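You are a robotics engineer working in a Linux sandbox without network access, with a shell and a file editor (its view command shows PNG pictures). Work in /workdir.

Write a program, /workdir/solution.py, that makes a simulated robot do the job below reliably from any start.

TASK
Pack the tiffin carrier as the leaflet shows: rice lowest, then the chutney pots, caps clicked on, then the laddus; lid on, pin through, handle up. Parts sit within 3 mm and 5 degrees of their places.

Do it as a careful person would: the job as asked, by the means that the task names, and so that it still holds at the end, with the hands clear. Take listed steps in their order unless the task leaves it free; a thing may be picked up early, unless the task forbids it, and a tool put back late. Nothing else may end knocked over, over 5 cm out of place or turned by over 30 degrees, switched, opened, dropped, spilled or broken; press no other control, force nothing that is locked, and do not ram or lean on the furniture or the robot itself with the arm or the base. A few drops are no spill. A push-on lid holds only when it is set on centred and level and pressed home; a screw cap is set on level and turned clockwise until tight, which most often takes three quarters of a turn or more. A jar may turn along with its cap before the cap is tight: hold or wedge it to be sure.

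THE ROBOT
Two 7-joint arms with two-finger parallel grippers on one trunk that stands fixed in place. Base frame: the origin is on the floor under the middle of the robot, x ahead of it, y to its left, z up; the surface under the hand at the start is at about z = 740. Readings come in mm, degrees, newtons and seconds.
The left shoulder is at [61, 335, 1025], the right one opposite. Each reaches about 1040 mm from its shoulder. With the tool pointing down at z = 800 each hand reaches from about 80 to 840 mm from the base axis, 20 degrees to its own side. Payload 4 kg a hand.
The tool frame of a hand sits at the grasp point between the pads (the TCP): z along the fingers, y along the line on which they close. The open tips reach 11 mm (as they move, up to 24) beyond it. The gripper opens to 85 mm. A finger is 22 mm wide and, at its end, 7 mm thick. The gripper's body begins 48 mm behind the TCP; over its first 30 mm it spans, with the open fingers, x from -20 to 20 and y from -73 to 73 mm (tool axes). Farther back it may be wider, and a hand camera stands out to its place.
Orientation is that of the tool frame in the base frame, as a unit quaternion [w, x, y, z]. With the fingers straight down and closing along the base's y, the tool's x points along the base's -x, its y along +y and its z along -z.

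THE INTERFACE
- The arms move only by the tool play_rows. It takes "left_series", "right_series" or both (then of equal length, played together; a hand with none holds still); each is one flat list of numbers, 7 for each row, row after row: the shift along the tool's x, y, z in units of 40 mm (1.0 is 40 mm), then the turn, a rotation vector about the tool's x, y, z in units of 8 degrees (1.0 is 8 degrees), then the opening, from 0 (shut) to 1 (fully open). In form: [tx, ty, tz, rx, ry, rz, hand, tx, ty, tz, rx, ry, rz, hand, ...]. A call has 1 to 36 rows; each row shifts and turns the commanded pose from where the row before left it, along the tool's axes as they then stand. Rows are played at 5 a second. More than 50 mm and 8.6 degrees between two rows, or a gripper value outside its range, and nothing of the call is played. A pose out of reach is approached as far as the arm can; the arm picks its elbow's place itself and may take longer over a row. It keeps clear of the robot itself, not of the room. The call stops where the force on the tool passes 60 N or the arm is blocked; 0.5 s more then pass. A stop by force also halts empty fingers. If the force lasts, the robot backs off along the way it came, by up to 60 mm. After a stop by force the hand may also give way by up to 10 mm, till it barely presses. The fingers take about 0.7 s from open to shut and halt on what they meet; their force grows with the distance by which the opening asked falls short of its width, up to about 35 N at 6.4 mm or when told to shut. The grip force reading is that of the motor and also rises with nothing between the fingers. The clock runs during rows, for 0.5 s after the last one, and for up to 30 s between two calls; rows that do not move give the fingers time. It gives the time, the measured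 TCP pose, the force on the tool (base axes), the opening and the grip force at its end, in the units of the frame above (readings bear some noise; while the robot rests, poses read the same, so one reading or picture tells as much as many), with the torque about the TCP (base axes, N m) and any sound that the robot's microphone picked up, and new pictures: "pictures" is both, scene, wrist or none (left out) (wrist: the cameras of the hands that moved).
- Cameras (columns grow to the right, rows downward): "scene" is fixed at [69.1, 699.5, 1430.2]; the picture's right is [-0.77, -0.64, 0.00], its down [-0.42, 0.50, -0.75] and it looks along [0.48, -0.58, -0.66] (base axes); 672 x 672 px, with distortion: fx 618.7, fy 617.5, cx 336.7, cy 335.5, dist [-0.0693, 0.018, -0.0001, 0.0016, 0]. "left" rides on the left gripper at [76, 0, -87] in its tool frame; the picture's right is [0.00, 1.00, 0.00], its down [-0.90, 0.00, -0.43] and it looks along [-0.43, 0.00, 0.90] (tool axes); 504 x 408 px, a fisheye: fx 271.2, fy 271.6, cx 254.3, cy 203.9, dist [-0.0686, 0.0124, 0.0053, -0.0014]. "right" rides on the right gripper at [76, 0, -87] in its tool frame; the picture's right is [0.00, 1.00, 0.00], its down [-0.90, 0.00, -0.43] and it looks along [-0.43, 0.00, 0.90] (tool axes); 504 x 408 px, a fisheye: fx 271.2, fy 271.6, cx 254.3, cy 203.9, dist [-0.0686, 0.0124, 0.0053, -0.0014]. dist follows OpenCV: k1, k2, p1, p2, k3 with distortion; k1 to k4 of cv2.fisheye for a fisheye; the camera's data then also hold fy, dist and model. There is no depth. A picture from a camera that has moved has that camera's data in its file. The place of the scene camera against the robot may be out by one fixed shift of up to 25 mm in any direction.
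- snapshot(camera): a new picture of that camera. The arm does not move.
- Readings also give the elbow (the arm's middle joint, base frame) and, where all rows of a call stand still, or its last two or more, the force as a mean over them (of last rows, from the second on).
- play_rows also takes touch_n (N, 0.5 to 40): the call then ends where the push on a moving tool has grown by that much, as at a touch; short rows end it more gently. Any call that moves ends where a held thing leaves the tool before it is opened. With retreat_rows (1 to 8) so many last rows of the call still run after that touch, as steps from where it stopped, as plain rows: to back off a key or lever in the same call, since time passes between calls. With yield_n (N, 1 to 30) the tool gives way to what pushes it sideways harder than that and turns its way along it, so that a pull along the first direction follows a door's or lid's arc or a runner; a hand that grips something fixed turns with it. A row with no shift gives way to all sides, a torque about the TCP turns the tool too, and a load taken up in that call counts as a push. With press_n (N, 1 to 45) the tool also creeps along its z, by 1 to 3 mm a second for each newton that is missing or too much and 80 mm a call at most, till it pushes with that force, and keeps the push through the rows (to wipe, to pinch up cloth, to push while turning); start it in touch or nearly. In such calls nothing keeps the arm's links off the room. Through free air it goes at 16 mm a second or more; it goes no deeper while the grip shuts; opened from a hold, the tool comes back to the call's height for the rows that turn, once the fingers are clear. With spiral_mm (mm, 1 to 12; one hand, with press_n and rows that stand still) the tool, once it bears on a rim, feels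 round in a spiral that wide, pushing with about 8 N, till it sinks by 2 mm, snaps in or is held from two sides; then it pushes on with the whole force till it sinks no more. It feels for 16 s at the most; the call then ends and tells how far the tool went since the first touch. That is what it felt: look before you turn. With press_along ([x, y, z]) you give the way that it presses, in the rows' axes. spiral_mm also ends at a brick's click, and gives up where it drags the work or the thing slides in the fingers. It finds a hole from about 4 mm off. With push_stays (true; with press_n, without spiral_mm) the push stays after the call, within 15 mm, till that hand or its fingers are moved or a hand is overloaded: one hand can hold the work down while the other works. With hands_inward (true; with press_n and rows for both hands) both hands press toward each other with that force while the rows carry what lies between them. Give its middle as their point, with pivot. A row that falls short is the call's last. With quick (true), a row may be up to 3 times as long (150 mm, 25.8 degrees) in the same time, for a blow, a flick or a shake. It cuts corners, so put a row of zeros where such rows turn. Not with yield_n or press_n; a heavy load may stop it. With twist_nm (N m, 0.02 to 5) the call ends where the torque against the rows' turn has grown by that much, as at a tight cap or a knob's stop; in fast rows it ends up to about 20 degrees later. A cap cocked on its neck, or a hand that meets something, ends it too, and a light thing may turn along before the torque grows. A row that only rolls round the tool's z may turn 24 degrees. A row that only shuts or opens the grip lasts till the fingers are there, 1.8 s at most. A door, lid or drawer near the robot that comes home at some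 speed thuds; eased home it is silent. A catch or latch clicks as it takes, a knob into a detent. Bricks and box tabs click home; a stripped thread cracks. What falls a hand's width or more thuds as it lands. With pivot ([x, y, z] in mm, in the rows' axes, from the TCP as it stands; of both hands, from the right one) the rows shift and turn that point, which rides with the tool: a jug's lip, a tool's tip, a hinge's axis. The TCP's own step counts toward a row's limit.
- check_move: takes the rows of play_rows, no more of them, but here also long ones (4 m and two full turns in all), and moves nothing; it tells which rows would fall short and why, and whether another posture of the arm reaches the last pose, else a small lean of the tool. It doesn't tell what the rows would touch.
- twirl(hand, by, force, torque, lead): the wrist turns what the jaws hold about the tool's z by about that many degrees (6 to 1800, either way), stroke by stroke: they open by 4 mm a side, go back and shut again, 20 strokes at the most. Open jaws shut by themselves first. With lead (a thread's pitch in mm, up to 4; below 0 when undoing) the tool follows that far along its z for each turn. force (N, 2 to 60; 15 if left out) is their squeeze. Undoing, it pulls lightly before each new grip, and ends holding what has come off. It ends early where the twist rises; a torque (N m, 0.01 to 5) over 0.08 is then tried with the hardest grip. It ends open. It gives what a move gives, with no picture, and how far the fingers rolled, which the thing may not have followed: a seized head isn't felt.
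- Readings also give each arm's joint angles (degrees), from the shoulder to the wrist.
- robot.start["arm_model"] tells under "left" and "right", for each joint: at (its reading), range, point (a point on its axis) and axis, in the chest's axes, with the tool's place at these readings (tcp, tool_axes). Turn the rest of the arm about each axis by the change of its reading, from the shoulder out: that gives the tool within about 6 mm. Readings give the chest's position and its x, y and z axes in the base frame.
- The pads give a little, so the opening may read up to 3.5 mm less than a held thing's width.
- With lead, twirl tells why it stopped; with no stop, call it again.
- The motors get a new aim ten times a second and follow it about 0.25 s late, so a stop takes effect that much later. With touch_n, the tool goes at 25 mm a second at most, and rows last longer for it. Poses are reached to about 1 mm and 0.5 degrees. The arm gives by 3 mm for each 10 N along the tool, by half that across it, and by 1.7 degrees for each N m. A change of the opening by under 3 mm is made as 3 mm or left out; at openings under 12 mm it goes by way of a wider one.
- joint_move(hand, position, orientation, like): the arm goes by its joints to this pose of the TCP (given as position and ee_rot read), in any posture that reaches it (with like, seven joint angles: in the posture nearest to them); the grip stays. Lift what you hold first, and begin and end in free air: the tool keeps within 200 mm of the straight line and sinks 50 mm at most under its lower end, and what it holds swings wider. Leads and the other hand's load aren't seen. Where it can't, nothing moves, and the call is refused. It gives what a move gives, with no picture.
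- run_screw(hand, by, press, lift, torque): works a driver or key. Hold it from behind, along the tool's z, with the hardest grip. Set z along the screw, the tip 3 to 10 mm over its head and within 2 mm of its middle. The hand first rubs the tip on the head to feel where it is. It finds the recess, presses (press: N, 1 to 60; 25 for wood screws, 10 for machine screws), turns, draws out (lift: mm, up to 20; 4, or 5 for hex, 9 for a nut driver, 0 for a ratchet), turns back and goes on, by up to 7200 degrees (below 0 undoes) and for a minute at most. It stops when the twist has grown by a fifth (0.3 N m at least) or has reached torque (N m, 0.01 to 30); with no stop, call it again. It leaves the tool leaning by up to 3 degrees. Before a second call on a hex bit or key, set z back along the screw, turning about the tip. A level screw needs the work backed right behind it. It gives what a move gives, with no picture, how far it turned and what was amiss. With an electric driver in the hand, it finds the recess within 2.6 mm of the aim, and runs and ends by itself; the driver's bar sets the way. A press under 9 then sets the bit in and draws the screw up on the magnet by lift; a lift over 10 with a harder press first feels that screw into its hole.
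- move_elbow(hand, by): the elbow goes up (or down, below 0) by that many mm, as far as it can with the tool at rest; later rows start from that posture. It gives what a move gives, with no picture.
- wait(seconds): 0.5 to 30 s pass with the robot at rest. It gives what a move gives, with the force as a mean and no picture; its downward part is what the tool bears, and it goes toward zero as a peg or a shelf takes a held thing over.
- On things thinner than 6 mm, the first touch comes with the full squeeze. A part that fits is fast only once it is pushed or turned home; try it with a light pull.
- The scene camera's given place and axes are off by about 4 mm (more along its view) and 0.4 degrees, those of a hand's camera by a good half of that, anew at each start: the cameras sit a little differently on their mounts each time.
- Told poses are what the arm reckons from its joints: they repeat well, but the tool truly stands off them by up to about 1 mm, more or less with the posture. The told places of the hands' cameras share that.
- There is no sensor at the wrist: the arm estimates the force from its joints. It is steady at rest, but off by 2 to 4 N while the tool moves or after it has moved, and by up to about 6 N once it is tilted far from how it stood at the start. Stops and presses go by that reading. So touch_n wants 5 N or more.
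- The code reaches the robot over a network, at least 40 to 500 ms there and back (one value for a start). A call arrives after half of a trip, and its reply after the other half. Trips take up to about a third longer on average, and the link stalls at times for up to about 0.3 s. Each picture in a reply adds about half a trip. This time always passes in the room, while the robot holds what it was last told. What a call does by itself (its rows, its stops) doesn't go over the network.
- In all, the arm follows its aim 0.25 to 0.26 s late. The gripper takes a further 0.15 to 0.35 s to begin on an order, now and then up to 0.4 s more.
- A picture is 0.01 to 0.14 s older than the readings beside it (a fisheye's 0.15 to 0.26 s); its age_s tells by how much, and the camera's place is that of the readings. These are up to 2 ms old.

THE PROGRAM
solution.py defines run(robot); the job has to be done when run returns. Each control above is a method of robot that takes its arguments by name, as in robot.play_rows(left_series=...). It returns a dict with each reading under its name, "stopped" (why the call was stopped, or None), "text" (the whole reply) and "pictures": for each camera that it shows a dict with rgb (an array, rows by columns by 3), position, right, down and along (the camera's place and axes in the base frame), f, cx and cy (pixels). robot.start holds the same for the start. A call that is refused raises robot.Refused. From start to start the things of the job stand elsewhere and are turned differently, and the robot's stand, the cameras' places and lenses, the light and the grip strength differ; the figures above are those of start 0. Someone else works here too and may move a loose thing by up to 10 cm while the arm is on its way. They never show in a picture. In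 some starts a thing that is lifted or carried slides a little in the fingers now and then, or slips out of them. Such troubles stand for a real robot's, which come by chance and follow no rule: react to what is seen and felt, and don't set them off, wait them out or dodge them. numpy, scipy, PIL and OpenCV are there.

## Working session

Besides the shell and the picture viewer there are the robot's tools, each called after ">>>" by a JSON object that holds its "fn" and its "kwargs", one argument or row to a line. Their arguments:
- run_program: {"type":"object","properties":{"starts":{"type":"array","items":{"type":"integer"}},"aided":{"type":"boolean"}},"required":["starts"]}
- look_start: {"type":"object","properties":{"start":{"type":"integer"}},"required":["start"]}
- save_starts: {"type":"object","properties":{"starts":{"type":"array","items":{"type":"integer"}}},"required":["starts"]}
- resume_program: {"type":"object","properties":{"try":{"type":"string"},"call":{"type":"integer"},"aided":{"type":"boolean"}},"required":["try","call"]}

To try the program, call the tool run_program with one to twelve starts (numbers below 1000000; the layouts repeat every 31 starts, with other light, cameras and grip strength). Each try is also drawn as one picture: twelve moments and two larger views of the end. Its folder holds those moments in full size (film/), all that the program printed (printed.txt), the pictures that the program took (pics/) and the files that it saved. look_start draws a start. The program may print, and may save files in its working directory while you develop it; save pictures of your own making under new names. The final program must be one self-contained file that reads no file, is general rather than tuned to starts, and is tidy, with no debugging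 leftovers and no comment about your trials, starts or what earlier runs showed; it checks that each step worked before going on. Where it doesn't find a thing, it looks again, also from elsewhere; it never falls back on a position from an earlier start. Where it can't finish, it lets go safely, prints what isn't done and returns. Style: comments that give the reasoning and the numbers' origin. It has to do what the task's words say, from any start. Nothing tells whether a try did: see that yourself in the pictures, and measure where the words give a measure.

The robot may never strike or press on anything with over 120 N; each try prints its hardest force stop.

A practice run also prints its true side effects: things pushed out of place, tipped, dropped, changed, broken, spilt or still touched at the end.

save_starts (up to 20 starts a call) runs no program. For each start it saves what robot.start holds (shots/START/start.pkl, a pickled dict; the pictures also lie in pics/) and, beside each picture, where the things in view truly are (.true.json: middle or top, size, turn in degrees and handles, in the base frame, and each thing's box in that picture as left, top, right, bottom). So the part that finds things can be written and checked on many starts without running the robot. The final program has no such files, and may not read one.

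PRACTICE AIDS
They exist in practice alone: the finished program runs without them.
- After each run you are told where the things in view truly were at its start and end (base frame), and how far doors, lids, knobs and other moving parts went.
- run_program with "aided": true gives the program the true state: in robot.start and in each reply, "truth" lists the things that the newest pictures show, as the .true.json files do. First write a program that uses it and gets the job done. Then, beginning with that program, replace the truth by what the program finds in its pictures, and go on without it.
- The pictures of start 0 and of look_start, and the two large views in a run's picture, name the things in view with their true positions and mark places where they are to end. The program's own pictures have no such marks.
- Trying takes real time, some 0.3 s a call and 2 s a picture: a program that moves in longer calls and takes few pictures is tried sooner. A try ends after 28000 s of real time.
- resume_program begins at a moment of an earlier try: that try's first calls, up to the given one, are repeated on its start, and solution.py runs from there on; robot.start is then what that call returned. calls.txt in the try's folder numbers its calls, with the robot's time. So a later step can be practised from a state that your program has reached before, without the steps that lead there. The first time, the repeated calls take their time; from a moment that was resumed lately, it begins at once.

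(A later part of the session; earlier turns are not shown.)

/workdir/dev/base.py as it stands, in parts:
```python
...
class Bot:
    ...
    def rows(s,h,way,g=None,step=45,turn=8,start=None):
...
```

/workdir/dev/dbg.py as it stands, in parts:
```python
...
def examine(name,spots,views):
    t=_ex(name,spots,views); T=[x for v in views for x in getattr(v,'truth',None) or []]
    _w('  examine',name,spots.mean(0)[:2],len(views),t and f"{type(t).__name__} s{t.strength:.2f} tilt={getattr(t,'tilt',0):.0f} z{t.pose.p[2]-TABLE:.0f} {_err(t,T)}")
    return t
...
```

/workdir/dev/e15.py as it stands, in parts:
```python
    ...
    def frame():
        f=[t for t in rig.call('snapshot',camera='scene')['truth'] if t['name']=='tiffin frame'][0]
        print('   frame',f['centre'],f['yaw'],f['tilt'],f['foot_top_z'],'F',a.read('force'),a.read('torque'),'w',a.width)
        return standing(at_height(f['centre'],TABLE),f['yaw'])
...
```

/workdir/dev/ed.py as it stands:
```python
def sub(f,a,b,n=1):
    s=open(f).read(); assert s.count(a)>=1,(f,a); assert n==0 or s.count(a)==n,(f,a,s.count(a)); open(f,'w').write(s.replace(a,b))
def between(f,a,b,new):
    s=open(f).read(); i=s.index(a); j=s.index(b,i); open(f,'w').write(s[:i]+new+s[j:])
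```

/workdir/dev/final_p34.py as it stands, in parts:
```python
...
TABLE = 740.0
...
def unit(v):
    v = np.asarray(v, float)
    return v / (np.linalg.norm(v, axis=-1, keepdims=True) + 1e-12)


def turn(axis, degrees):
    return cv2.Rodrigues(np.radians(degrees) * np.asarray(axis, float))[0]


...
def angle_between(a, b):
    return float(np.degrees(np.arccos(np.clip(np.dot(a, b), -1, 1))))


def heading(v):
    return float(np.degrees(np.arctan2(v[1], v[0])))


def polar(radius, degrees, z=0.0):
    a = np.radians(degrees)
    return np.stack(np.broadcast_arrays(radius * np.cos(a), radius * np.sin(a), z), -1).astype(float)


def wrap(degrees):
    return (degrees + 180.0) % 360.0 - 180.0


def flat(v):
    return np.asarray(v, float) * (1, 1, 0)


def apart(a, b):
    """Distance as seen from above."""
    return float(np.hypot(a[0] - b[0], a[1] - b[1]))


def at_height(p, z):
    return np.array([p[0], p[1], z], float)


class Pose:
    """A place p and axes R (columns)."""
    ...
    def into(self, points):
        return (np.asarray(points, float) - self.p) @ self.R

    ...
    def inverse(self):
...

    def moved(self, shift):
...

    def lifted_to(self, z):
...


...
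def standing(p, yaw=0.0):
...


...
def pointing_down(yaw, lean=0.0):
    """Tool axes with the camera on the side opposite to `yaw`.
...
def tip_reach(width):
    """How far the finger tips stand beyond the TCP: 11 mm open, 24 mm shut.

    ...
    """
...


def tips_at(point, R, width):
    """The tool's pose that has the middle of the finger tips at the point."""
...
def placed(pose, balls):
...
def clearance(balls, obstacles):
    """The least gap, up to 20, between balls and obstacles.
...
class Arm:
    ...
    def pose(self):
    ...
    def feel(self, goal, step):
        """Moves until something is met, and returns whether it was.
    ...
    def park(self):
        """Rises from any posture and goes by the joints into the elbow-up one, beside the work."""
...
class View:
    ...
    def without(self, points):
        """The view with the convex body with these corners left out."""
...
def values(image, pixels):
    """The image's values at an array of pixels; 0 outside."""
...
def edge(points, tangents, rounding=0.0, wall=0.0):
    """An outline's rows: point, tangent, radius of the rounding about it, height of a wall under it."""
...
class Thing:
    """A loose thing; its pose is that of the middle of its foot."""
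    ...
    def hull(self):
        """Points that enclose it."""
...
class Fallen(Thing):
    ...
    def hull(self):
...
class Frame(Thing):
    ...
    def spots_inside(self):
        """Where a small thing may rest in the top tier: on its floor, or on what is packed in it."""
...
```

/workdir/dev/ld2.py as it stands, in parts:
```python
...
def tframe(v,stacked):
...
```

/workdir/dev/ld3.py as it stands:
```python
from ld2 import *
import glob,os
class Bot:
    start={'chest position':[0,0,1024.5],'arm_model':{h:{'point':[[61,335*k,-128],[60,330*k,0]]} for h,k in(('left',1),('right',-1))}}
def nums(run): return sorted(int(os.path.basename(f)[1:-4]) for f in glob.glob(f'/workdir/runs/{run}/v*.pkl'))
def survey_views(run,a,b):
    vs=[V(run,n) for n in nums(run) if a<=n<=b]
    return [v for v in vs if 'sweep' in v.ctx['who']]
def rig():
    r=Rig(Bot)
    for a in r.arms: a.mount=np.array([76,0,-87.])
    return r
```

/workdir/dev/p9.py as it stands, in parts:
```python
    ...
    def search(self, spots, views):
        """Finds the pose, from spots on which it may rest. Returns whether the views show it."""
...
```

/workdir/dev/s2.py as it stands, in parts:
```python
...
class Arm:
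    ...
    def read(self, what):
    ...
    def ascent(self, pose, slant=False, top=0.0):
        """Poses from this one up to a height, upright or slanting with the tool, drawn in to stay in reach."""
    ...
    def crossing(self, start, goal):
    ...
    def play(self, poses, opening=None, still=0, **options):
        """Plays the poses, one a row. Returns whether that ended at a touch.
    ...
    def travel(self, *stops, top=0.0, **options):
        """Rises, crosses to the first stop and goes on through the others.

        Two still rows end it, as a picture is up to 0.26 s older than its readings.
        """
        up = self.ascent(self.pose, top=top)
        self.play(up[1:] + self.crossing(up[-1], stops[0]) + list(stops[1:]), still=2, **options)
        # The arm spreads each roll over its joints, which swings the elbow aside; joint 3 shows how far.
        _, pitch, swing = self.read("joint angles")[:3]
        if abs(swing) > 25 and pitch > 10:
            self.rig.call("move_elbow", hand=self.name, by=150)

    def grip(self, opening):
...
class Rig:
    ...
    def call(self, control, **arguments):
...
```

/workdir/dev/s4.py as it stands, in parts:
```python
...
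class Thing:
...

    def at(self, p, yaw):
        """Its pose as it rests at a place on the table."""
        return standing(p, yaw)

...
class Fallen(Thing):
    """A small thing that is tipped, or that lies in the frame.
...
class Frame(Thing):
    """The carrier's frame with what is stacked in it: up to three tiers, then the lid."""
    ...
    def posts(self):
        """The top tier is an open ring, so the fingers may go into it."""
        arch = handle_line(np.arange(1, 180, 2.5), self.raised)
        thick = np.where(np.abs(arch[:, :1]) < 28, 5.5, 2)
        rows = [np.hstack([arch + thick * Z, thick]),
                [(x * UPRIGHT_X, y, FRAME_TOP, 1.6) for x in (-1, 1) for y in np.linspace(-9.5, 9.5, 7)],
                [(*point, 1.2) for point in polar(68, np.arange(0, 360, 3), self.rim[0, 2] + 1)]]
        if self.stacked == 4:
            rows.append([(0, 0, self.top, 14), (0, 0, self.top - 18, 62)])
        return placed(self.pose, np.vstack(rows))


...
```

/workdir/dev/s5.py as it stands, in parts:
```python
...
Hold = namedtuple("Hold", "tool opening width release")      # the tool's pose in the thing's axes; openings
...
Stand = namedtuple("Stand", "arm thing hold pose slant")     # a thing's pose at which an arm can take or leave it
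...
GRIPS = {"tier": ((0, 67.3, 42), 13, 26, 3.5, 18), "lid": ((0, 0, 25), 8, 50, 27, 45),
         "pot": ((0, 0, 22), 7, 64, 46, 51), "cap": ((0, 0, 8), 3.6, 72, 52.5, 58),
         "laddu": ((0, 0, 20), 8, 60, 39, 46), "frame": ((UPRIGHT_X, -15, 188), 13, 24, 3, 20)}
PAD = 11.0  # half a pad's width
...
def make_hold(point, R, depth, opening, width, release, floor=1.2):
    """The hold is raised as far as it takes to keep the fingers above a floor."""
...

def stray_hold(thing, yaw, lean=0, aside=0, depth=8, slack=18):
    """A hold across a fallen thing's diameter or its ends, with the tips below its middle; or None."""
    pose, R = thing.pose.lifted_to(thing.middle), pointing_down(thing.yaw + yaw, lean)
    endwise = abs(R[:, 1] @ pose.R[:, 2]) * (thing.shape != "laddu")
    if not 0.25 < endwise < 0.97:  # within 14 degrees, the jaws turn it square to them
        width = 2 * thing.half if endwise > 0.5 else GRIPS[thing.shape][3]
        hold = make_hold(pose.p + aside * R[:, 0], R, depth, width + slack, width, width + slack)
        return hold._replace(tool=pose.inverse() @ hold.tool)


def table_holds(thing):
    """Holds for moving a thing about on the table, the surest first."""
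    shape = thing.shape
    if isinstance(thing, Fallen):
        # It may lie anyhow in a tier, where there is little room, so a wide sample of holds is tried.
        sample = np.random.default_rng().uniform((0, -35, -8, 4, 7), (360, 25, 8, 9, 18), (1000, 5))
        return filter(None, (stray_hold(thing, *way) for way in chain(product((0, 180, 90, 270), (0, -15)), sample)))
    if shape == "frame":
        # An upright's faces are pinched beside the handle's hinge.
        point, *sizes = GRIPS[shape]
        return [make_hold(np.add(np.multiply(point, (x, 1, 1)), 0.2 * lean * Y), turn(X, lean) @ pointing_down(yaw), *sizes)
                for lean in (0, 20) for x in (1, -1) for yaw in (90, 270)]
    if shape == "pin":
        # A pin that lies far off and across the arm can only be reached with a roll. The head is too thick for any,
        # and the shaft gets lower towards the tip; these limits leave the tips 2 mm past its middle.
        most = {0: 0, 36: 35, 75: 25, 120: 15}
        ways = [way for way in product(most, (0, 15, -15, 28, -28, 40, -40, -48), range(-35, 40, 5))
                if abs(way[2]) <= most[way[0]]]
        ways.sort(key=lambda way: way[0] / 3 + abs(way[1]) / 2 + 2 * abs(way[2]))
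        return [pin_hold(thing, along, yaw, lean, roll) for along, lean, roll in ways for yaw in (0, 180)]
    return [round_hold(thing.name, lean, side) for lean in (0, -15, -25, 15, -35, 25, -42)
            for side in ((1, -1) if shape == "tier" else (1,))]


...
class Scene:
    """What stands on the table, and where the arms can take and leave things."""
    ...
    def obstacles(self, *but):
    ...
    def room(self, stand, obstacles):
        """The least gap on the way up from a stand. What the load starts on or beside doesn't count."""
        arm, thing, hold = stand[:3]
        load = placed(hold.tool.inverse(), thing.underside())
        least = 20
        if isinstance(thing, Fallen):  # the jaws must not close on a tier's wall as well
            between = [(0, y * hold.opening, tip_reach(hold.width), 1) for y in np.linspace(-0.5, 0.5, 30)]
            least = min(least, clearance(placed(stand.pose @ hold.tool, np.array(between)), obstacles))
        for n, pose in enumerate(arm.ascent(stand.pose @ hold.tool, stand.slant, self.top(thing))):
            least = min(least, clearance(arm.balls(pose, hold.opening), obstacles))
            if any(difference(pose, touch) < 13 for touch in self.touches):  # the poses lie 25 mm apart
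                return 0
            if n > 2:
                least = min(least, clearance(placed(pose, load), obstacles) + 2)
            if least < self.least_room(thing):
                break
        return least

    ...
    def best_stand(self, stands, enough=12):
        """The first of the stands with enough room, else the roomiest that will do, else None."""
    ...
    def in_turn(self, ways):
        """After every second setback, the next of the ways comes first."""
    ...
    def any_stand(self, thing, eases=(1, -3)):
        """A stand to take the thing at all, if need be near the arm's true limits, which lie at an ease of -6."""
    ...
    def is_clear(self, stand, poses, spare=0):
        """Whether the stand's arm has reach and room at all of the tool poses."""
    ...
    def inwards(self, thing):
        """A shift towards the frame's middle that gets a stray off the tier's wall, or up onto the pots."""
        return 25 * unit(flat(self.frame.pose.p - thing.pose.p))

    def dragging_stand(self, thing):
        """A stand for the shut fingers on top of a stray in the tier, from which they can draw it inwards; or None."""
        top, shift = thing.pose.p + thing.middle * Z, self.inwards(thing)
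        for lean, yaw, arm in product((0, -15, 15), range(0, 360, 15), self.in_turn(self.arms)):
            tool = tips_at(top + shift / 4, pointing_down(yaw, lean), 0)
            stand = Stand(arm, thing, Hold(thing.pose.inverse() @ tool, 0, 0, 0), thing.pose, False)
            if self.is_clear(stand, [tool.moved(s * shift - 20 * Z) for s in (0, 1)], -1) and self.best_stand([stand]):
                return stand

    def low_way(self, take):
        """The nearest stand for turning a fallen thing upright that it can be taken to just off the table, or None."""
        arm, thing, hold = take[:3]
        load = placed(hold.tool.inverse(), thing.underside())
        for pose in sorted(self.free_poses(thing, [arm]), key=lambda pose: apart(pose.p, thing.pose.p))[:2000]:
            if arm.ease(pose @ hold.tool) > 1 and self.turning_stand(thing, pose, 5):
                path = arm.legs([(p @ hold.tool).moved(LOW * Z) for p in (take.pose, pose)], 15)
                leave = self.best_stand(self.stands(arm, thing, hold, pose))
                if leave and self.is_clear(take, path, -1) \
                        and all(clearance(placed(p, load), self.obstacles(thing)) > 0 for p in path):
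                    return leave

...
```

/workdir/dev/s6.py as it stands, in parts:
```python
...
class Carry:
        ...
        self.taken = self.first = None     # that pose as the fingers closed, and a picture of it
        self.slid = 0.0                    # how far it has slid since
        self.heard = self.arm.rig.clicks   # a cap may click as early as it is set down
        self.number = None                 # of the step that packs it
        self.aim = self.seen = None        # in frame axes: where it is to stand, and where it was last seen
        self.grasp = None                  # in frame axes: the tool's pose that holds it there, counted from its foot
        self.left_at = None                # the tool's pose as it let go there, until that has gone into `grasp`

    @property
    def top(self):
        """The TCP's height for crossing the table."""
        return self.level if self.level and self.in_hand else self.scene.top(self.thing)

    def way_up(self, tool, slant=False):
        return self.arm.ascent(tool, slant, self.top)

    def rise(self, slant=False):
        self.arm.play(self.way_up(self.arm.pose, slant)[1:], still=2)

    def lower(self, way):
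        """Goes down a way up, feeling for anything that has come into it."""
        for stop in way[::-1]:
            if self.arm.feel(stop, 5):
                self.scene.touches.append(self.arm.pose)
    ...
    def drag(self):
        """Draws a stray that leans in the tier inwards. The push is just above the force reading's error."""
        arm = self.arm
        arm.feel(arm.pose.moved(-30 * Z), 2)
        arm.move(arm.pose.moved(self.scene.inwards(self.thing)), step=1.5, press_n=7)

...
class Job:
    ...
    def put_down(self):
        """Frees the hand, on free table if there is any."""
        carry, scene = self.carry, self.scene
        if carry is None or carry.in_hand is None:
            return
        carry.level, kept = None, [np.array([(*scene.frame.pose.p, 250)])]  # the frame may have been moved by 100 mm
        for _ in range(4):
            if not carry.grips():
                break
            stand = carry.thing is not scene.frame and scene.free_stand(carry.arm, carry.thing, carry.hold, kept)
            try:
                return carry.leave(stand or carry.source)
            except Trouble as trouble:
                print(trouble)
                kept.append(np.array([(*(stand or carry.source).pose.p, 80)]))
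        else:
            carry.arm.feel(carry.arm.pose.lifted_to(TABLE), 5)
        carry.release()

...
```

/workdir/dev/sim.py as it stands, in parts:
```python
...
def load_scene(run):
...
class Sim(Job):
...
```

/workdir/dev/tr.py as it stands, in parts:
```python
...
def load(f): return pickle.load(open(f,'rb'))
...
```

View /workdir/v/m.png

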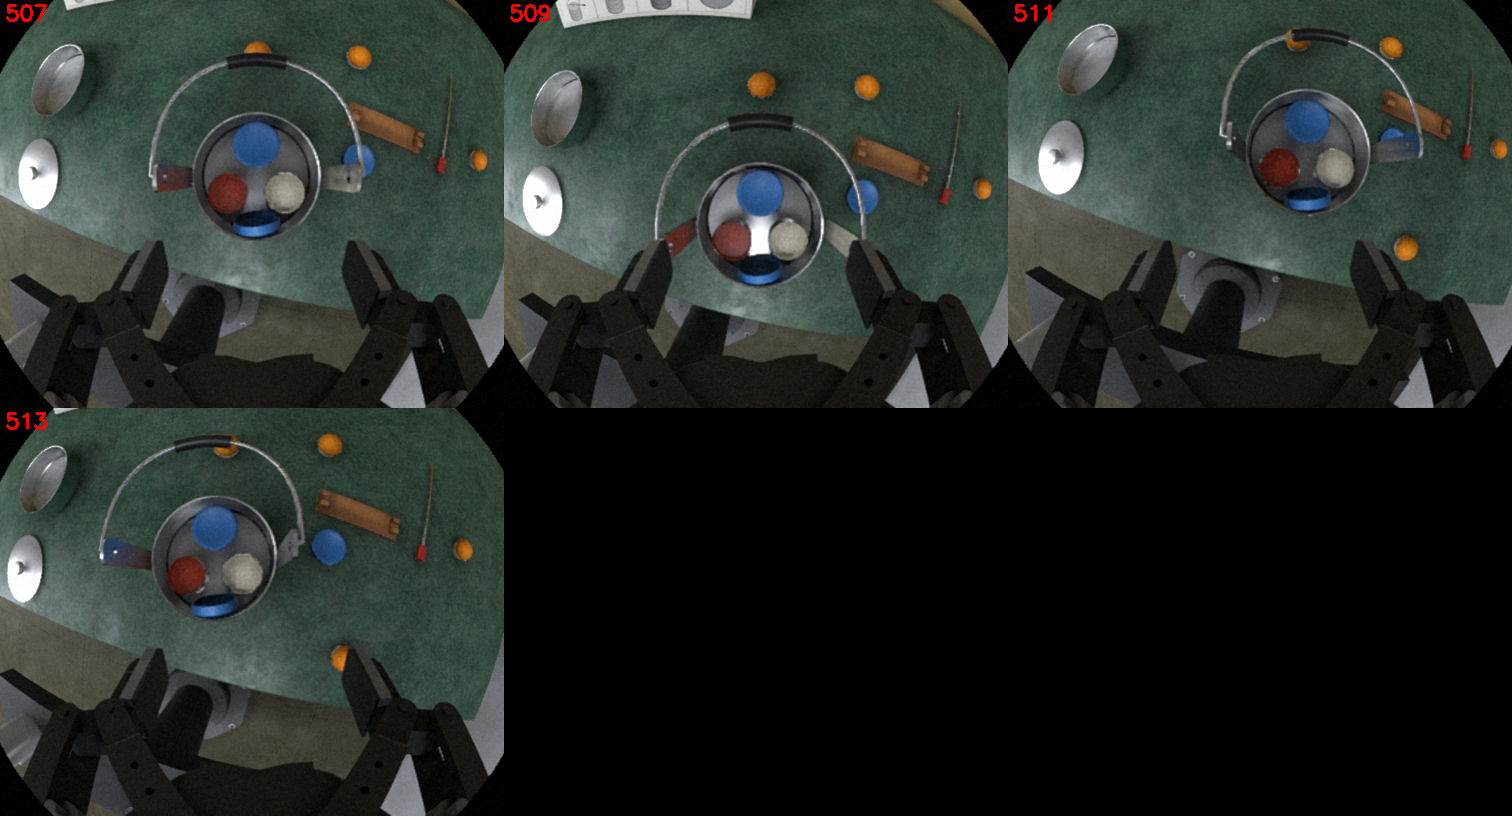

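```bash
cd /workdir/dev; cat > p42.py <<'E'
from ed import *
sub('s2.py','''        up = self.ascent(self.pose, top=top)
        self.play(up[1:] + self.crossing(up[-1], stops[0]) + list(stops[1:]), still=2, **options)
        # The arm spreads each roll over its joints, which swings the elbow aside; joint 3 shows how far.
        _, pitch, swing = self.read("joint angles")[:3]
        if abs(swing) > 25 and pitch > 10:
            self.rig.call("move_elbow", hand=self.name, by=150)
''','''        self.lift_elbow()
        up = self.ascent(self.pose, top=top)
        self.play(up[1:] + self.crossing(up[-1], stops[0]) + list(stops[1:]), still=2, **options)
        self.lift_elbow()

    def lift_elbow(self):
        """The arm spreads each roll over its joints, which swings the elbow aside; joint 3 shows how far."""
        _, pitch, swing = self.read("joint angles")[:3]
        if abs(swing) > 25 and pitch > 10:
            self.rig.call("move_elbow", hand=self.name, by=150)
''')
E
python3 p42.py; python3 - <<'E'
import re,glob
# how the elbow has swung in the runs with the low carry, and what move_elbow did
for run in sorted(glob.glob('/workdir/runs/06[5-7]_*')):
    try: L=open(run+'/log.txt').read().split('\n')
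    except: continue
    out=[];prev={}
    mx=0
    for h,t in zip(L[::2],L[1::2]):
        m=re.search(r'(left|right)_joint angles: \[([^\]]*)\]',t)
        if not m: continue
        q=[float(v) for v in m[2].split(',')]
        if q[1]>10: mx=max(mx,abs(q[2]))
        if 'move_elbow' in h and abs(prev[m[1]][2])>45: out.append(f"{prev[m[1]][2]:.0f}>{q[2]:.0f}")
        prev[m[1]]=q
    print(run[-14:],f'max {mx:.0f}',' '.join(out))
E
grep -h "examine cap" ../runs/06[67]_*/dev.txt | wc -l; python3 -c "import mujoco" ; cat ld2.py
```

```text
/065_start1738 max 66 -49>-12 -50>-13 -48>-26 -46>-25 -54>-53 -50>-13 -49>-13 -54>-52 -47>-25 -47>-26 -49>-12 -50>-18 -47>-25 -46>-26 -48>-12 -50>-12
/065_start1801 max 69 -49>-12 -49>-12 59>58 46>24 54>30 50>44 -47>-18 -50>-12 -47>-29 45>17
/065_start1833 max 87 -49>-12 -49>-11 -55>-28 67>10 -70>-16 -46>-25 -48>-26 47>18 -55>-22 -49>-13 -48>-2
/065_start1897 max 70 -49>-12 -49>-12 -46>-25 -46>-24 61>29 -47>-14
s/065_start421 max 84 -50>-14 -50>-13 47>11 -51>-48 -60>-20 46>28 -47>-25 -47>-25 -49>-12 -49>-12 -46>-26 -47>-26 -49>-12 -49>-12 -47>-24 -48>-26 -49>-12 -50>-13 -46>-26 -48>-26
s/065_start460 max 116 -49>-16 -49>-13 48>15 67>24 80>80 -52>-19 -47>-25 -57>-2 59>21 -71>-5 68>23 -47>-3 -49>-16 55>14 -50>-19
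s/066_start421 max 54 -49>-12 -47>2 53>15 -47>-26 -49>-11 -48>-29 -47>-25 -48>-28
ns/067_start11 max 70 -47>-29 -50>-12 -46>-3 -59>-27 -47>-25 -48>-8 -50>-11 -47>-25 -48>-29 59>23 -50>-9 -52>-15
ns/067_start14 max 108 -50>-12 -49>-11 -48>-25 -48>-26 -49>-12 -50>-12 -46>-24 -46>-26 -48>-12 -47>-29 -46>-25 -47>-24
ns/067_start19 max 66 -49>-16 -49>-11 -49>-11 -48>-25 -45>-23 -47>-24 -52>-23 -49>-13 -47>-20 63>11 -45>-23 -47>-26 -49>-16 -49>-12 -46>-25 -52>-20 -58>-17 -53>-22 -50>-16 -59>-25 -47>-25 -48>-30 -49>-13 -49>-13
ns/067_start25 max 50 -49>-13 -50>-11 -47>-26 -49>-11 -47>-25 -50>-12 -47>-24 -49>-12
ns/067_start27 max 66 -50>-13 -49>-12 48>18 50>21 -46>-26 -48>-25 -49>-12 -49>-12 -47>-25 -52>-19 -52>-23 -49>-12 61>16 -52>-4 -48>-24
ns/067_start28 max 86 -50>-16 -49>-13 61>29 -46>-24 -47>-25 -86>-5 -49>-13 -49>-12 -45>-22 -47>-25 -50>-12 -50>-16 -46>-24 -47>-25 -49>-12 -50>-17 -47>-25 -54>-26 -55>-16 -52>-22 -49>-13
73
from t9 import *
use(globals(),'s2.py','s5.py','s6.py')
def V(run,n):
    f=f'/workdir/runs/{run}/v{n:03d}.pkl'; v=getview(globals(),f); v.ctx=pickle.load(open(f,'rb')).get('ctx'); return v
def tfind(v,name,near):
    return min((t for t in v.truth if t['name']==NAME.get(name,name)),key=lambda t:np.linalg.norm(np.array(t['centre'])-near),default=None)
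def tframe(v,stacked):
    t=tfind(v,'frame',0*Z); return Frame('frame',standing(at_height(t['centre'],TABLE),t['yaw']),stacked)
def load_of(v):
    c=v.ctx; return (Pin if c['thing']=='pin' else Thing)(c['thing'],v.tool@Pose(*c['in_hand']))
def hide(v,th):
    foot=th.underside()[:,:3]*1.05; v.hide(th.pose.out(np.vstack([foot,foot+th.kind.height*Z])))
def show(v,things,s=2,mask=True):
    im=bgr(v,s)
    if mask: im=np.uint8(im*(0.55+0.45*cv2.resize(v.shown,None,fx=s,fy=s))[...,None])
    for th,col in zip(things,((0,0,255),(0,255,255),(255,0,255),(255,255,0))*4): dots(im,v,contour(th.outline,th.pose,v.camera.p)[0],s,col,1 if s>1.4 else 0)
    return im
```

```bash
cd /workdir/runs; cat > ../dev/jq.py <<'E'
import re,sys
run,lim=sys.argv[1],float(sys.argv[2])
L=open(f'/workdir/runs/{run}/log.txt').read().split('\n'); rows=[]
for h,t in zip(L[::2],L[1::2]):
    if 'snapshot' in h: continue
    g=lambda k:(re.search(k+r': ([^|]*)',t) or [0,''])[1].strip()
    rows.append((h[:60].replace("'",""),g('position'),eval(g('joint angles') or '[0,0,0]'),t))
for i,r in enumerate(rows):
    if any(abs(x[2][2])>lim and x[2][1]>10 for x in rows[max(i-1,0):i+3]): print(*r[:3],' '.join(x for x in r[3].split('|') if 'elbow' in x or 'reach' in x)[:150])
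E
python3 ../dev/jq.py 065_start460 75; python3 ../dev/jq.py 065_start1833 80;  python3 ../dev/jq.py 065_start421 80; python3 ../dev/jq.py 067_start28 80
```

```text
#261 play_rows {right_series: 36} [564.4, -498.6, 1019.8] [11.3, 34.6, 56.2, 76.8, -32.8, 78.8, -132.9] 
#262 play_rows {right_series: 2} [565.5, -499.2, 1019.5] [10.7, 35.0, 56.1, 76.1, -33.2, 79.6, -133.3] 
#263 play_rows {right_series: 16} [638.1, -78.1, 1018.6] [48.9, 56.0, 79.5, 49.9, -57.5, 98.1, -175.5] 
#264 move_elbow {hand: right, by: 150} [638.2, -78.4, 1018.9] [48.9, 56.0, 79.5, 49.9, -57.5, 98.1, -175.5]  right hand out of reach, approached as far as the arm can: row 1
#266 play_rows {right_series: 6} [588.6, -81.3, 981.2] [59.3, 54.5, 81.5, 69.1, -54.9, 89.5, -168.7] 
#267 play_rows {right_series: 26, touch_n: 6} [589.3, -80.8, 869.9] [60.2, 62.0, 77.2, 79.4, -62.0, 78.5, -162.4] 
#269 play_rows {right_series: 6, touch_n: 6} [588.8, -81.7, 855.5] [60.4, 62.9, 76.4, 80.8, -62.9, 76.6, -161.6] 
#270 play_rows {right_series: 19, touch_n: 6} [589.2, -81.4, 847.9] [60.4, 63.4, 75.8, 81.1, -63.3, 75.8, -161.4] 
#271 play_rows {right_series: 15, touch_n: 6} [589.1, -81.6, 847.9] [60.3, 63.4, 75.7, 81.1, -63.2, 75.7, -161.4] 
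#272 play_rows {right_series: 8, press_n: 12, press_alo [589.7, -81.4, 847.6] [60.4, 63.3, 75.6, 81.3, -63.3, 75.3, -161.3] 
#273 play_rows {right_series: 8, press_n: 20, press_alo [590.1, -81.1, 846.7] [60.3, 63.3, 75.4, 81.4, -63.4, 75.0, -161.3] 
#274 play_rows {right_series: 5} [590.4, -81.0, 846.7] [60.3, 63.3, 75.2, 81.1, -63.1, 75.0, -161.5] 
#275 play_rows {right_series: 4} [589.7, -81.2, 846.8] [60.3, 63.2, 75.2, 81.2, -62.9, 75.0, -161.5] 
#276 play_rows {right_series: 6} [588.4, -81.0, 847.0] [60.2, 63.3, 75.2, 80.6, -62.4, 75.8, -162.6] 
#277 play_rows {right_series: 14, touch_n: 6} [588.6, -81.1, 847.0] [60.2, 63.3, 75.1, 80.6, -62.3, 75.7, -162.6] 
#278 play_rows {right_series: 14, touch_n: 6} [588.7, -81.1, 847.0] [60.1, 63.2, 74.9, 80.5, -62.2, 75.6, -162.7] 
#279 play_rows {right_series: 3} [588.4, -80.1, 846.9] [60.5, 63.0, 75.0, 81.2, -62.5, 75.0, -162.4] 
#280 play_rows {right_series: 11} [588.6, -81.4, 1020.3] [57.9, 51.3, 80.6, 64.0, -52.1, 93.1, -171.5] 
#281 play_rows {right_series: 29} [582.8, -81.8, 1019.9] [55.2, 69.2, 115.7, 62.5, -82.2, 117.4, -175.2]  right hand out of reach, approached as far as the arm can: row 4 (row 4: joint 6, 7 at its end (1 is at the shoulder); short by 2.0 mm and 6.0 degree
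#282 play_rows {right_series: 10} [581.8, -83.7, 1033.8] [54.7, 67.5, 115.5, 60.8, -81.4, 118.1, -175.7]  right hand out of reach, approached as far as the arm can: row 3 (row 3: joint 6, 7 at its end (1 is at the shoulder); short by 21.0 mm and 0.0 degre
#283 joint_move {hand: right, position: [366.417777247 [366.2, -587.5, 1130.1] [-39.2, 11.8, 1.6, 77.6, -0.5, 90.7, 90.5] 
#348 play_rows {right_series: 3} [527.2, -279.0, 764.5] [22.1, 50.8, 17.9, 88.0, -5.7, 55.1, -137.2] 
#350 play_rows {right_series: 36} [545.2, -253.8, 824.7] [-33.7, 60.3, -64.8, 91.3, 43.6, 60.5, 66.0] 
#351 play_rows {right_series: 15} [547.4, -249.9, 1019.3] [-29.7, 51.0, -76.0, 68.0, 34.1, 92.9, 87.6] 
#352 play_rows {right_series: 8} [581.9, -125.9, 1020.1] [-10.1, 54.3, -71.1, 54.4, 36.2, 94.9, 80.3] 
#1 play_rows {right_series: 4} [459.7, -309.4, 1110.4] [-45.1, 33.8, -87.2, 79.6, 34.0, 97.1, 143.2] 
#2 joint_move {hand: right, position: [366.51777724759 [366.6, -587.6, 1130.1] [-39.7, 11.8, 0.6, 77.6, -0.1, 90.6, 90.3] 
#1 play_rows {right_series: 3} [460.1, -313.2, 1110.3] [-45.7, 31.9, -84.0, 79.6, 31.7, 95.6, 146.1] 
#2 joint_move {hand: right, position: [366.61777724759 [366.8, -587.3, 1130.0] [-39.9, 11.8, 0.4, 77.7, -0.1, 90.6, 90.2] 
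#375 play_rows {left_series: 9, touch_n: 6} [511.4, -81.9, 852.1] [56.7, 48.8, -1.4, 77.5, 39.7, 56.5, -106.1] 
#377 play_rows {left_series: 3} [511.2, -81.9, 852.3] [56.8, 48.9, -1.3, 77.2, 39.4, 56.9, -106.3] 
#379 play_rows {left_series: 35} [483.0, -100.5, 1019.7] [9.6, 63.5, -80.2, 47.5, 33.5, 92.1, 71.9] 
#380 play_rows {left_series: 12} [526.3, 152.3, 1019.9] [-20.7, 63.1, -86.5, 59.7, 32.9, 100.3, 86.8] 
#381 move_elbow {hand: left, by: 150} [526.5, 152.4, 1020.3] [3.4, 40.1, -5.2, 61.4, -21.8, 96.8, 126.1]  left hand out of reach, approached as far as the arm can: row 1
```

```bash
cd /workdir/dev; cat > t57.py <<'E'
# collects the strays seen in the tier, with the truth about them and their neighbours
from sim import *
import re
cases=[]
for run in '066_start421 067_start11 067_start14 067_start19 067_start25 067_start27 067_start28'.split():
    last=None
    for l in open(f'/workdir/runs/{run}/dev.txt'):
        m=re.match(r'#(\d+) +examine cap \[.*?\] 4 Fallen s(\S+) tilt=(\d+) z(\d+)',l)
        if not m: continue
        n=int(m[1]); ns=[k for k in nums(run) if k<=n][-4:]; vs=[V(run,k) for k in ns]
        fr=tframe(vs[0],2); T={}
        for v in vs:
            for t in v.truth:
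                if t['name'] in('blue pot cap','chutney pot') and apart(t['centre'],fr.pose.p)<70: T[tuple(np.round(t['centre']))]=t
        T=list(T.values())
        caps=[t for t in T if 'cap' in t['name']]
        seated=[t for t in caps if abs(t['centre'][2]-TABLE-86.5)<1.2 and not t.get('tilt')]
        stray=[t for t in caps if not any(t is s for s in seated)]
        if not stray: print(run,n,'no stray',[(np.round(fr.pose.into(t['centre'])),t.get('tilt')) for t in caps]); continue
        s=stray[0]; key=np.array(s['centre'])
        if last is not None and np.linalg.norm(key-last)<3: continue
        last=key
        inside=[Thing('cap',standing(np.array(t['centre'])-5.5*Z)) for t in seated]
        inside+=[Thing('red pot',standing(np.array(t['centre'])-15*Z)) for t in T if 'pot'==t['name'][-3:] and all(apart(t['centre'],c['centre'])>5 for c in seated)]
        rest=vs
        for t in inside:
            if t.shape=='cap': rest=[v.without(t.hull()) for v in rest]
        th=examine('cap',fr.spots_inside(),rest)
        if not th: print(run,n,'not found'); continue
        p=fr.pose.into(s['centre'])
        print(len(cases),run,n,f"r{np.hypot(*p[:2]):.0f} a{heading(p):.0f} z{p[2]-59:.0f} tilt{s.get('tilt')} | est tilt{th.tilt:.0f} dir{wrap(th.yaw-heading(flat(th.pose.p-fr.pose.p))):.0f} err{np.round(th.pose.p-s['centre'],1)}",len(inside),flush=True)
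        cases.append(dict(run=run,n=n,frame=(fr.pose.p,fr.pose.yaw),inside=[(t.name,t.pose.p) for t in inside],est=(th.pose.p,th.yaw,th.tilt),true=s))
pickle.dump(cases,open('strays.pkl','wb')); print(cases[0]['true'])
E
time python3 t57.py
```

```text
0 066_start421 96 r40 a45 z37 tilt145 | est tilt40 dir-60 err[ 0.8 -2.7  5.9] 3
1 066_start421 206 r42 a41 z36 tilt157 | est tilt156 dir93 err[ 0.3 -0.2  8.3] 3
2 066_start421 258 r42 a41 z37 tilt157 | est tilt154 dir93 err[-0.2 -1.5  5.8] 3
3 066_start421 312 r28 a52 z39 tilt171 | est tilt167 dir93 err[ 0.8 -0.7  0. ] 3
4 067_start11 356 r40 a17 z26 tilt104 | est tilt105 dir-101 err[-0.8  0.2 -3.5] 3
5 067_start11 410 r26 a18 z26 tilt111 | est tilt111 dir-95 err[-0.3 -0.5 -3. ] 3
6 067_start11 464 r14 a17 z25 tilt118 | est tilt62 dir96 err[-0.5 -0.1 -0.4] 3
7 067_start11 520 r25 a7 z22 tilt136 | est tilt44 dir84 err[ 0.1 -0.6  0.6] 3
8 067_start14 335 r31 a-70 z35 tilt0 | est tilt174 dir12 err[-1.  -0.1  2.8] 3
9 067_start14 519 r33 a41 z35 tilt0 | est tilt173 dir7 err[-0.2  1.   0.8] 3
10 067_start14 676 r40 a174 z24 tilt50 | est tilt52 dir121 err[-1.  -0.5 27.3] 3
11 067_start14 729 r32 a165 z22 tilt45 | est tilt32 dir-67 err[-3.1 -1.  -3.5] 3
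12 067_start14 789 r24 a-108 z24 tilt55 | est tilt55 dir-151 err[-0.5  0.2  1.8] 3
13 067_start19 459 r44 a174 z46 tilt24 | est tilt164 dir-4 err[1.  0.6 0.8] 3
14 067_start19 557 r52 a-96 z26 tilt109 | est tilt72 dir-177 err[-0.2  0.1  2.4] 3
15 067_start25 294 r54 a-99 z26 tilt105 | est tilt72 dir175 err[ 0.8  1.8 -0.8] 3
16 067_start25 671 r57 a-87 z26 tilt100 | est tilt103 dir-2 err[ 0.1  0.8 -0.5] 3
17 067_start27 261 r54 a31 z26 tilt102 | est tilt105 dir3 err[-0.9 -0.4  0. ] 3
18 067_start27 315 r54 a35 z26 tilt102 | est tilt76 dir-179 err[-0.5 -0.3 -1.3] 3
19 067_start27 367 r55 a30 z27 tilt101 | est tilt77 dir-176 err[-1.  -0.1 -2.5] 3
20 067_start27 421 r40 a38 z26 tilt67 | est tilt114 dir171 err[-1.3  0.3 -2.3] 3
21 067_start27 478 r56 a34 z26 tilt99 | est tilt102 dir-0 err[-0.5 -0.3 -0.9] 3
22 067_start27 530 r44 a35 z26 tilt71 | est tilt111 dir179 err[-1.   0.5  0.4] 3
23 067_start27 654 r43 a-155 z43 tilt148 | est tilt164 dir-2 err[-1.  -0.1 -0.5] 3
24 067_start28 266 r21 a52 z35 tilt0 | est tilt177 dir-14 err[ 0.3 -0.2  0.9] 3
25 067_start28 366 r30 a-84 z35 tilt0 | est tilt174 dir20 err[-0.1 -0.6  2.2] 3
26 067_start28 513 r52 a-89 z26 tilt102 | est tilt74 dir-176 err[-1.  -1.  -0.6] 3
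27 067_start28 719 r52 a-94 z26 tilt105 | est tilt74 dir180 err[-1.1  0.9  1.5] 3
{'name': 'blue pot cap', 'centre': [643.0, -69.0, 836.0], 'size': [53.0, 53.0, 11.0], 'yaw': 118.0, 'tilt': 145, 'foot_top_z': [811.0, 861.0]}
real	3m33.653s
user	3m15.990s
sys	0m21.005s
```

```bash
cd /workdir/dev; cat > p43.py <<'E'
from ed import *
sub('s4.py','[(*point, 1.2) for point in polar(68, np.arange(0, 360, 3), self.rim[0, 2] + 1)]]','[(*point, 2) for point in polar(67.3, np.arange(0, 360, 2), self.rim[0, 2] + 1)]]')
sub('s5.py','''        if isinstance(thing, Fallen):  # the jaws must not close on a tier's wall as well
            between = [(0, y * hold.opening, tip_reach(hold.width), 1) for y in np.linspace(-0.5, 0.5, 30)]
            least = min(least, clearance(placed(stand.pose @ hold.tool, np.array(between)), obstacles))
''','''        if isinstance(thing, Fallen):  # a tier's wall must lie neither between the finger tips nor under them
            span = [(x, y * (hold.opening / 2 + 7), tip_reach(hold.width), 0) for x in (-PAD, PAD) for y in np.linspace(-1, 1, 30)]
            least = min(least, clearance(placed(stand.pose @ hold.tool, np.array(span)), obstacles))
''')
E
python3 p43.py; cat > t58.py <<'E'
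from sim import *
cases=pickle.load(open('strays.pkl','rb'))
m,th,hands=load_scene('022_start0')
def scene_of(c):
    fr=Frame('frame',standing(*c['frame']),2); j=Sim(Bot); sc=Scene(m,[fr],j.arms,0,[]); sc.fixtures=[]
    sc.inside=[Thing(n,standing(p)) for n,p in c['inside']]
    t=Fallen('cap',np.array(c['true']['centre']),*c['est'][1:]); sc.loose=[t]
    return sc,t
if __name__=='__main__':
  for i,c in enumerate(cases):
    sc,t=scene_of(c); p=sc.frame.pose.into(t.pose.p); t0=time.time()
    for give in range(0,28,4):
        sc.give=give; st=sc.any_stand(t)
        if st: break
    s=f"{i} r{np.hypot(*p[:2]):.0f} z{p[2]-59:.0f} tilt{t.tilt:.0f} give{give} "
    if st:
        tool=st.pose@st.hold.tool; q=tool.into(t.pose.p)
        s+=f"w{st.hold.width} open{st.hold.opening:.0f} aside{q[0]:.0f} depth{tip_reach(st.hold.width)-q[2]:.0f} lean{angle_between(tool.R[:,2],-Z):.0f} room{sc.room(st,sc.obstacles(t)):.1f}"
    print(s,f"{time.time()-t0:.0f}s",flush=True)
E
time python3 t58.py
```

```text
0 r40 z37 tilt40 give24  58s
1 r42 z36 tilt156 give24  65s
2 r42 z37 tilt154 give24  52s
3 r28 z39 tilt167 give0 w52.5 open61 aside-2 depth4 lean0 room0.6 12s
4 r40 z26 tilt105 give24  36s
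5 r26 z26 tilt111 give24  35s
6 r14 z25 tilt62 give12 w52.5 open60 aside0 depth7 lean11 room1.3 17s
7 r25 z22 tilt44 give24  52s
8 r31 z35 tilt174 give4 w52.5 open60 aside6 depth4 lean12 room2.2 45s
9 r33 z35 tilt173 give4 w52.5 open63 aside1 depth6 lean1 room3.3 43s
10 r40 z24 tilt52 give24  31s
11 r32 z22 tilt32 give24  59s
12 r24 z24 tilt55 give8 w52.5 open63 aside8 depth5 lean3 room2.0 12s
13 r44 z46 tilt164 give0 w52.5 open61 aside7 depth6 lean17 room2.7 11s
14 r52 z26 tilt72 give24  31s
15 r54 z26 tilt72 give24  11s
Still running in the background as job /tmp/bash_jobs.1000/7f523d83aa5c (pid 15811).
```

```bash
kill -- -$(cat /tmp/bash_jobs.1000/7f523d83aa5c/pid) 2>/dev/null; cd /workdir/dev; ps aux --sort=-%cpu | head -4 | cut -c1-150; nproc; cat > p44.py <<'E'
from ed import *
sub('s4.py','''    def at(self, p, yaw):
        return Pose(at_height(p, TABLE + self.middle), turn(Z, yaw) @ turn(Y, self.tilt))
''','''    @property
    def is_steep(self):
        """Whether it is a cap that stands on its rim in the tier, leaning on the wall or on a pot."""
        return self.shape == "cap" and abs(self.tilt - 90) < 36 and not self.on_table

    def at(self, p, yaw):
        return Pose(at_height(p, TABLE + self.middle), turn(Z, yaw) @ turn(Y, self.tilt))
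''')
between('s5.py','def stray_hold(','def table_holds(','''def stray_hold(thing, yaw, lean=0, aside=0, depth=8, slack=18, up=0):
    """A hold across a fallen thing's diameter or its ends, with the tips below its middle or a point further up; or None."""
    pose, R = thing.pose.lifted_to(thing.middle), pointing_down(thing.yaw + yaw, lean)
    endwise = abs(R[:, 1] @ pose.R[:, 2]) * (thing.shape != "laddu")
    if up or not 0.25 < endwise < 0.97:  # within 14 degrees, the jaws turn it square to them
        width = 2 * thing.half if endwise > 0.5 else GRIPS[thing.shape][3]
        hold = make_hold(pose.out(-up * X) + aside * R[:, 0], R, depth, width + slack, width, width + slack)
        return hold._replace(tool=pose.inverse() @ hold.tool)


''')
sub('s5.py','''        # It may lie anyhow in a tier, where there is little room, so a wide sample of holds is tried.
        sample = np.random.default_rng().uniform((0, -35, -8, 4, 7), (360, 25, 8, 9, 18), (1000, 5))
        return filter(None, (stray_hold(thing, *way) for way in chain(product((0, 180, 90, 270), (0, -15)), sample)))
''','''        # A steep cap's upper edge stands over the pots. The more it leans, the wider the jaws must be to pass it.
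        edges = [(yaw, lean, 0, depth, 9 + 0.4 * abs(thing.tilt - 90), 22) for depth, lean, yaw
                 in product((8, 4), (0, -15, 15, -30), (90, 270)) if thing.is_steep]
        # Else it may lie anyhow in a tier, where there is little room, so a wide sample of holds is tried.
        sample = np.random.default_rng().uniform((0, -35, -10, 4, 7), (360, 25, 10, 9, 18), (1000, 5))
        return filter(None, (stray_hold(thing, *way) for way in chain(edges, product((0, 180, 90, 270), (0, -15)), sample)))
''')
sub('s5.py','return 25 * unit(flat(self.frame.pose.p - thing.pose.p))','return 27 * unit(flat(self.frame.pose.p - thing.pose.p))')
between('s5.py','        top, shift = thing.pose.p + thing.middle * Z, self.inwards(thing)','    def low_way(','''        shift = self.inwards(thing)
        spot = thing.pose.out(-30 * X) if thing.is_steep else thing.pose.p + shift / 4  # a steep cap's edge, or the middle
        for lean, yaw, arm in product((0, -15, 15), range(0, 360, 15), self.in_turn(self.arms)):
            tool = tips_at(spot, pointing_down(yaw, lean), 0)
            stand = Stand(arm, thing, Hold(thing.pose.inverse() @ tool.moved(thing.middle * Z), 0, 0, 0), thing.pose, False)
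            if self.is_clear(stand, [tool, tool.moved(shift)], -1) and self.best_stand([stand]):
                return stand

''')
sub('s6.py','arm.feel(arm.pose.moved(-30 * Z), 2)','arm.feel(arm.pose.moved(-36 * Z), 2)')
sub('s6.py','''                print(trouble)
                kept.append(np.array([(*(stand or carry.source).pose.p, 80)]))
''','''                print(trouble)
                kept.append(np.array([(*(stand or carry.source).pose.p, 80)]))
                if isinstance(trouble, OutOfReach):  # the elbow has swung aside, and a joint is at its end
                    carry.arm.park()
''')
E
python3 p44.py; cat > t58.py <<'E'
from sim import *
cases=pickle.load(open('strays.pkl','rb'))
m,th,hands=load_scene('022_start0')
def scene_of(c):
    fr=Frame('frame',standing(*c['frame']),2); j=Sim(Bot); sc=Scene(m,[fr],j.arms,0,[]); sc.fixtures=[]
    sc.inside=[Thing(n,standing(p)) for n,p in c['inside']]
    t=Fallen('cap',np.array(c['true']['centre']),*c['est'][1:]); sc.loose=[t]
    return sc,t
if __name__=='__main__':
  for i,c in enumerate(cases):
    if sys.argv[1:] and str(i) not in sys.argv[1:]: continue
    sc,t=scene_of(c); p=sc.frame.pose.into(t.pose.p); t0=time.time()
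    for give in (0,20):
        sc.give=give; st=sc.any_stand(t,(1,))
        if st: break
    s=f"{i} r{np.hypot(*p[:2]):.0f} z{p[2]-59:.0f} tilt{t.tilt:.0f} give{give} "
    if not st: st=sc.dragging_stand(t); s+='DRAG '
    if st:
        tool=st.pose@st.hold.tool; q=tool.into(t.pose.p)
        s+=f"w{st.hold.width} open{st.hold.opening:.0f} aside{q[0]:.0f} depth{tip_reach(st.hold.width)-q[2]:.0f} lean{angle_between(tool.R[:,2],-Z):.0f} room{sc.room(st,sc.obstacles(t)):.1f}"
    print(s,f"{time.time()-t0:.0f}s",flush=True)
E
time timeout 550 python3 t58.py 0 1 4 5 6 7 10 11 12 14 15 16 17 20 22 23 24 25 26
```

```text
USER       PID %CPU %MEM    VSZ   RSS TTY      STAT START   TIME COMMAND
agent    15816 99.8  0.0      0     0 ?        Z    04:01  11:12 [python3.13] <defunct>
root         1  0.5  0.3  69220 15864 ?        S<Ll Dec27   8:53 /process_api --firecracker-init --addr 0.0.0.0:2024 --max-ws-buffer-size 32768 --bloc
2
0 r40 z37 tilt40 give20 DRAG w0 open0 aside6 depth-21 lean0 room11.9 8s
1 r42 z36 tilt156 give20 DRAG w0 open0 aside7 depth-16 lean0 room6.1 8s
4 r40 z26 tilt105 give0 w11.0 open26 aside-5 depth-17 lean15 room10.0 1s
5 r26 z26 tilt111 give0 w11.0 open28 aside-0 depth-13 lean0 room8.6 0s
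6 r14 z25 tilt62 give0 w11.0 open31 aside-5 depth-15 lean15 room7.8 3s
7 r25 z22 tilt44 give20 DRAG w0 open0 aside4 depth-22 lean0 room2.1 7s
10 r40 z24 tilt52 give20 DRAG w0 open0 aside-3 depth-24 lean15 room6.1 5s
11 r32 z22 tilt32 give20 DRAG w0 open0 aside5 depth-19 lean0 room5.8 9s
12 r24 z24 tilt55 give20 w52.5 open65 aside-6 depth7 lean14 room3.9 8s
14 r52 z26 tilt72 give20 DRAG w0 open0 aside-9 depth-55 lean0 room10.1 5s
15 r54 z26 tilt72 give20 DRAG w0 open0 aside8 depth-56 lean0 room8.4 2s
16 r57 z26 tilt103 give20 DRAG w0 open0 aside7 depth-56 lean0 room5.6 3s
17 r54 z26 tilt105 give20 DRAG w0 open0 aside-21 depth-52 lean15 room8.0 5s
20 r40 z26 tilt114 give20 w52.5 open60 aside7 depth5 lean25 room6.2 6s
22 r44 z26 tilt111 give20 w52.5 open60 aside-9 depth5 lean15 room3.4 5s
23 r43 z43 tilt164 give0 w52.5 open62 aside7 depth7 lean7 room1.8 10s
24 r21 z35 tilt177 give0 w52.5 open63 aside5 depth5 lean3 room0.5 15s
25 r30 z35 tilt174 give0 w52.5 open66 aside10 depth4 lean14 room0.5 15s
26 r52 z26 tilt74 give20 DRAG w0 open0 aside-8 depth-56 lean0 room9.5 4s
real	1m58.350s
user	1m23.500s
sys	0m34.931s
```

```bash
cd /workdir/dev; cat > p45.py <<'E'
from ed import *
sub('s4.py','abs(self.tilt - 90) < 36','abs(self.tilt - 90) < 48')
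between('s5.py','def stray_hold(','def table_holds(','''def stray_hold(thing, yaw, lean=0, aside=0, depth=8, slack=18):
    """A hold across a fallen thing's diameter or its ends, with the tips below its middle; or None."""
    pose, R = thing.pose.lifted_to(thing.middle), pointing_down(thing.yaw + yaw, lean)
    endwise = abs(R[:, 1] @ pose.R[:, 2]) * (thing.shape != "laddu")
    if not 0.25 < endwise < 0.97:  # within 14 degrees, the jaws turn it square to them
        width = 2 * thing.half if endwise > 0.5 else GRIPS[thing.shape][3]
        hold = make_hold(pose.p + aside * R[:, 0], R, depth, width + slack, width, width + slack)
        return hold._replace(tool=pose.inverse() @ hold.tool)


def edge_holds(cap):
    """Holds on both faces of a steep cap's upper edge. The hand rolls with it to within 25 degrees; the jaws do the rest."""
    pose, skew = cap.pose.lifted_to(cap.middle), cap.tilt - 90
    opening = 20 + 0.4 * abs(skew)  # the fingers come down upright, so they need the more room the more it leans
    rolls = sorted((roll for roll in range(-30, 40, 10) if abs(roll - skew) < 25), key=lambda roll: abs(roll - skew))
    for depth, roll, lean, yaw in product((8, 4), rolls, (0, -15, 15, -30), (90, 270)):
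        R = turn(pose.R[:, 1], roll) @ pointing_down(cap.yaw + yaw, lean)
        hold = make_hold(pose.out(-22 * X), R, depth, opening, 2 * cap.half, opening)
        yield hold._replace(tool=pose.inverse() @ hold.tool)


''')
between('s5.py',"        # A steep cap's upper edge stands over the pots.",'    if shape == "frame":','''        # It may lie anyhow in a tier, where there is little room, so a wide sample of holds is tried.
        sample = np.random.default_rng().uniform((0, -35, -10, 4, 7), (360, 25, 10, 9, 18), (1000, 5))
        holds = filter(None, (stray_hold(thing, *way) for way in chain(product((0, 180, 90, 270), (0, -15)), sample)))
        return chain(edge_holds(thing) if thing.is_steep else (), holds)
''')
E
python3 p45.py; sed -i 's/ lean{angle_between(tool.R\[:,2\],-Z):.0f}/ lean{angle_between(tool.R[:,2],-Z):.0f} skew{min(angle_between(tool.R[:,1],t.pose.R[:,2]),angle_between(-tool.R[:,1],t.pose.R[:,2])):.0f}/' t58.py;  time timeout 550 python3 t58.py 0 4 5 6 7 10 11 12 14 15 16 17 20 22 26
```

```text
0 r40 z37 tilt40 give20 DRAG w0 open0 aside6 depth-21 lean0 skew62 room11.9 8s
4 r40 z26 tilt105 give0 w11.0 open26 aside0 depth-13 lean0 skew15 room8.0 1s
5 r26 z26 tilt111 give0 w11.0 open28 aside-0 depth-13 lean0 skew21 room8.6 1s
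6 r14 z25 tilt62 give0 w11.0 open31 aside0 depth-17 lean10 skew18 room4.3 4s
7 r25 z22 tilt44 give20 w11.0 open38 aside0 depth-17 lean30 skew16 room3.2 8s
10 r40 z24 tilt52 give20 DRAG w0 open0 aside-25 depth-43 lean15 skew58 room8.8 6s
11 r32 z22 tilt32 give20 DRAG w0 open0 aside5 depth-19 lean0 skew58 room5.8 10s
12 r24 z24 tilt55 give20 w52.5 open60 aside2 depth5 lean10 skew78 room4.8 8s
14 r52 z26 tilt72 give20 DRAG w0 open0 aside-9 depth-55 lean0 skew75 room10.1 6s
15 r54 z26 tilt72 give20 DRAG w0 open0 aside8 depth-56 lean0 skew70 room8.4 3s
16 r57 z26 tilt103 give20 DRAG w0 open0 aside7 depth-56 lean0 skew83 room5.6 5s
17 r54 z26 tilt105 give20 DRAG w0 open0 aside-21 depth-52 lean15 skew62 room8.0 6s
20 r40 z26 tilt114 give0 w11.0 open30 aside0 depth-18 lean20 skew4 room4.8 5s
22 r44 z26 tilt111 give0 w11.0 open28 aside0 depth-18 lean20 skew1 room5.5 4s
26 r52 z26 tilt74 give20 DRAG w0 open0 aside-8 depth-56 lean0 skew70 room9.5 5s
real	1m18.779s
user	0m55.431s
sys	0m23.427s
```

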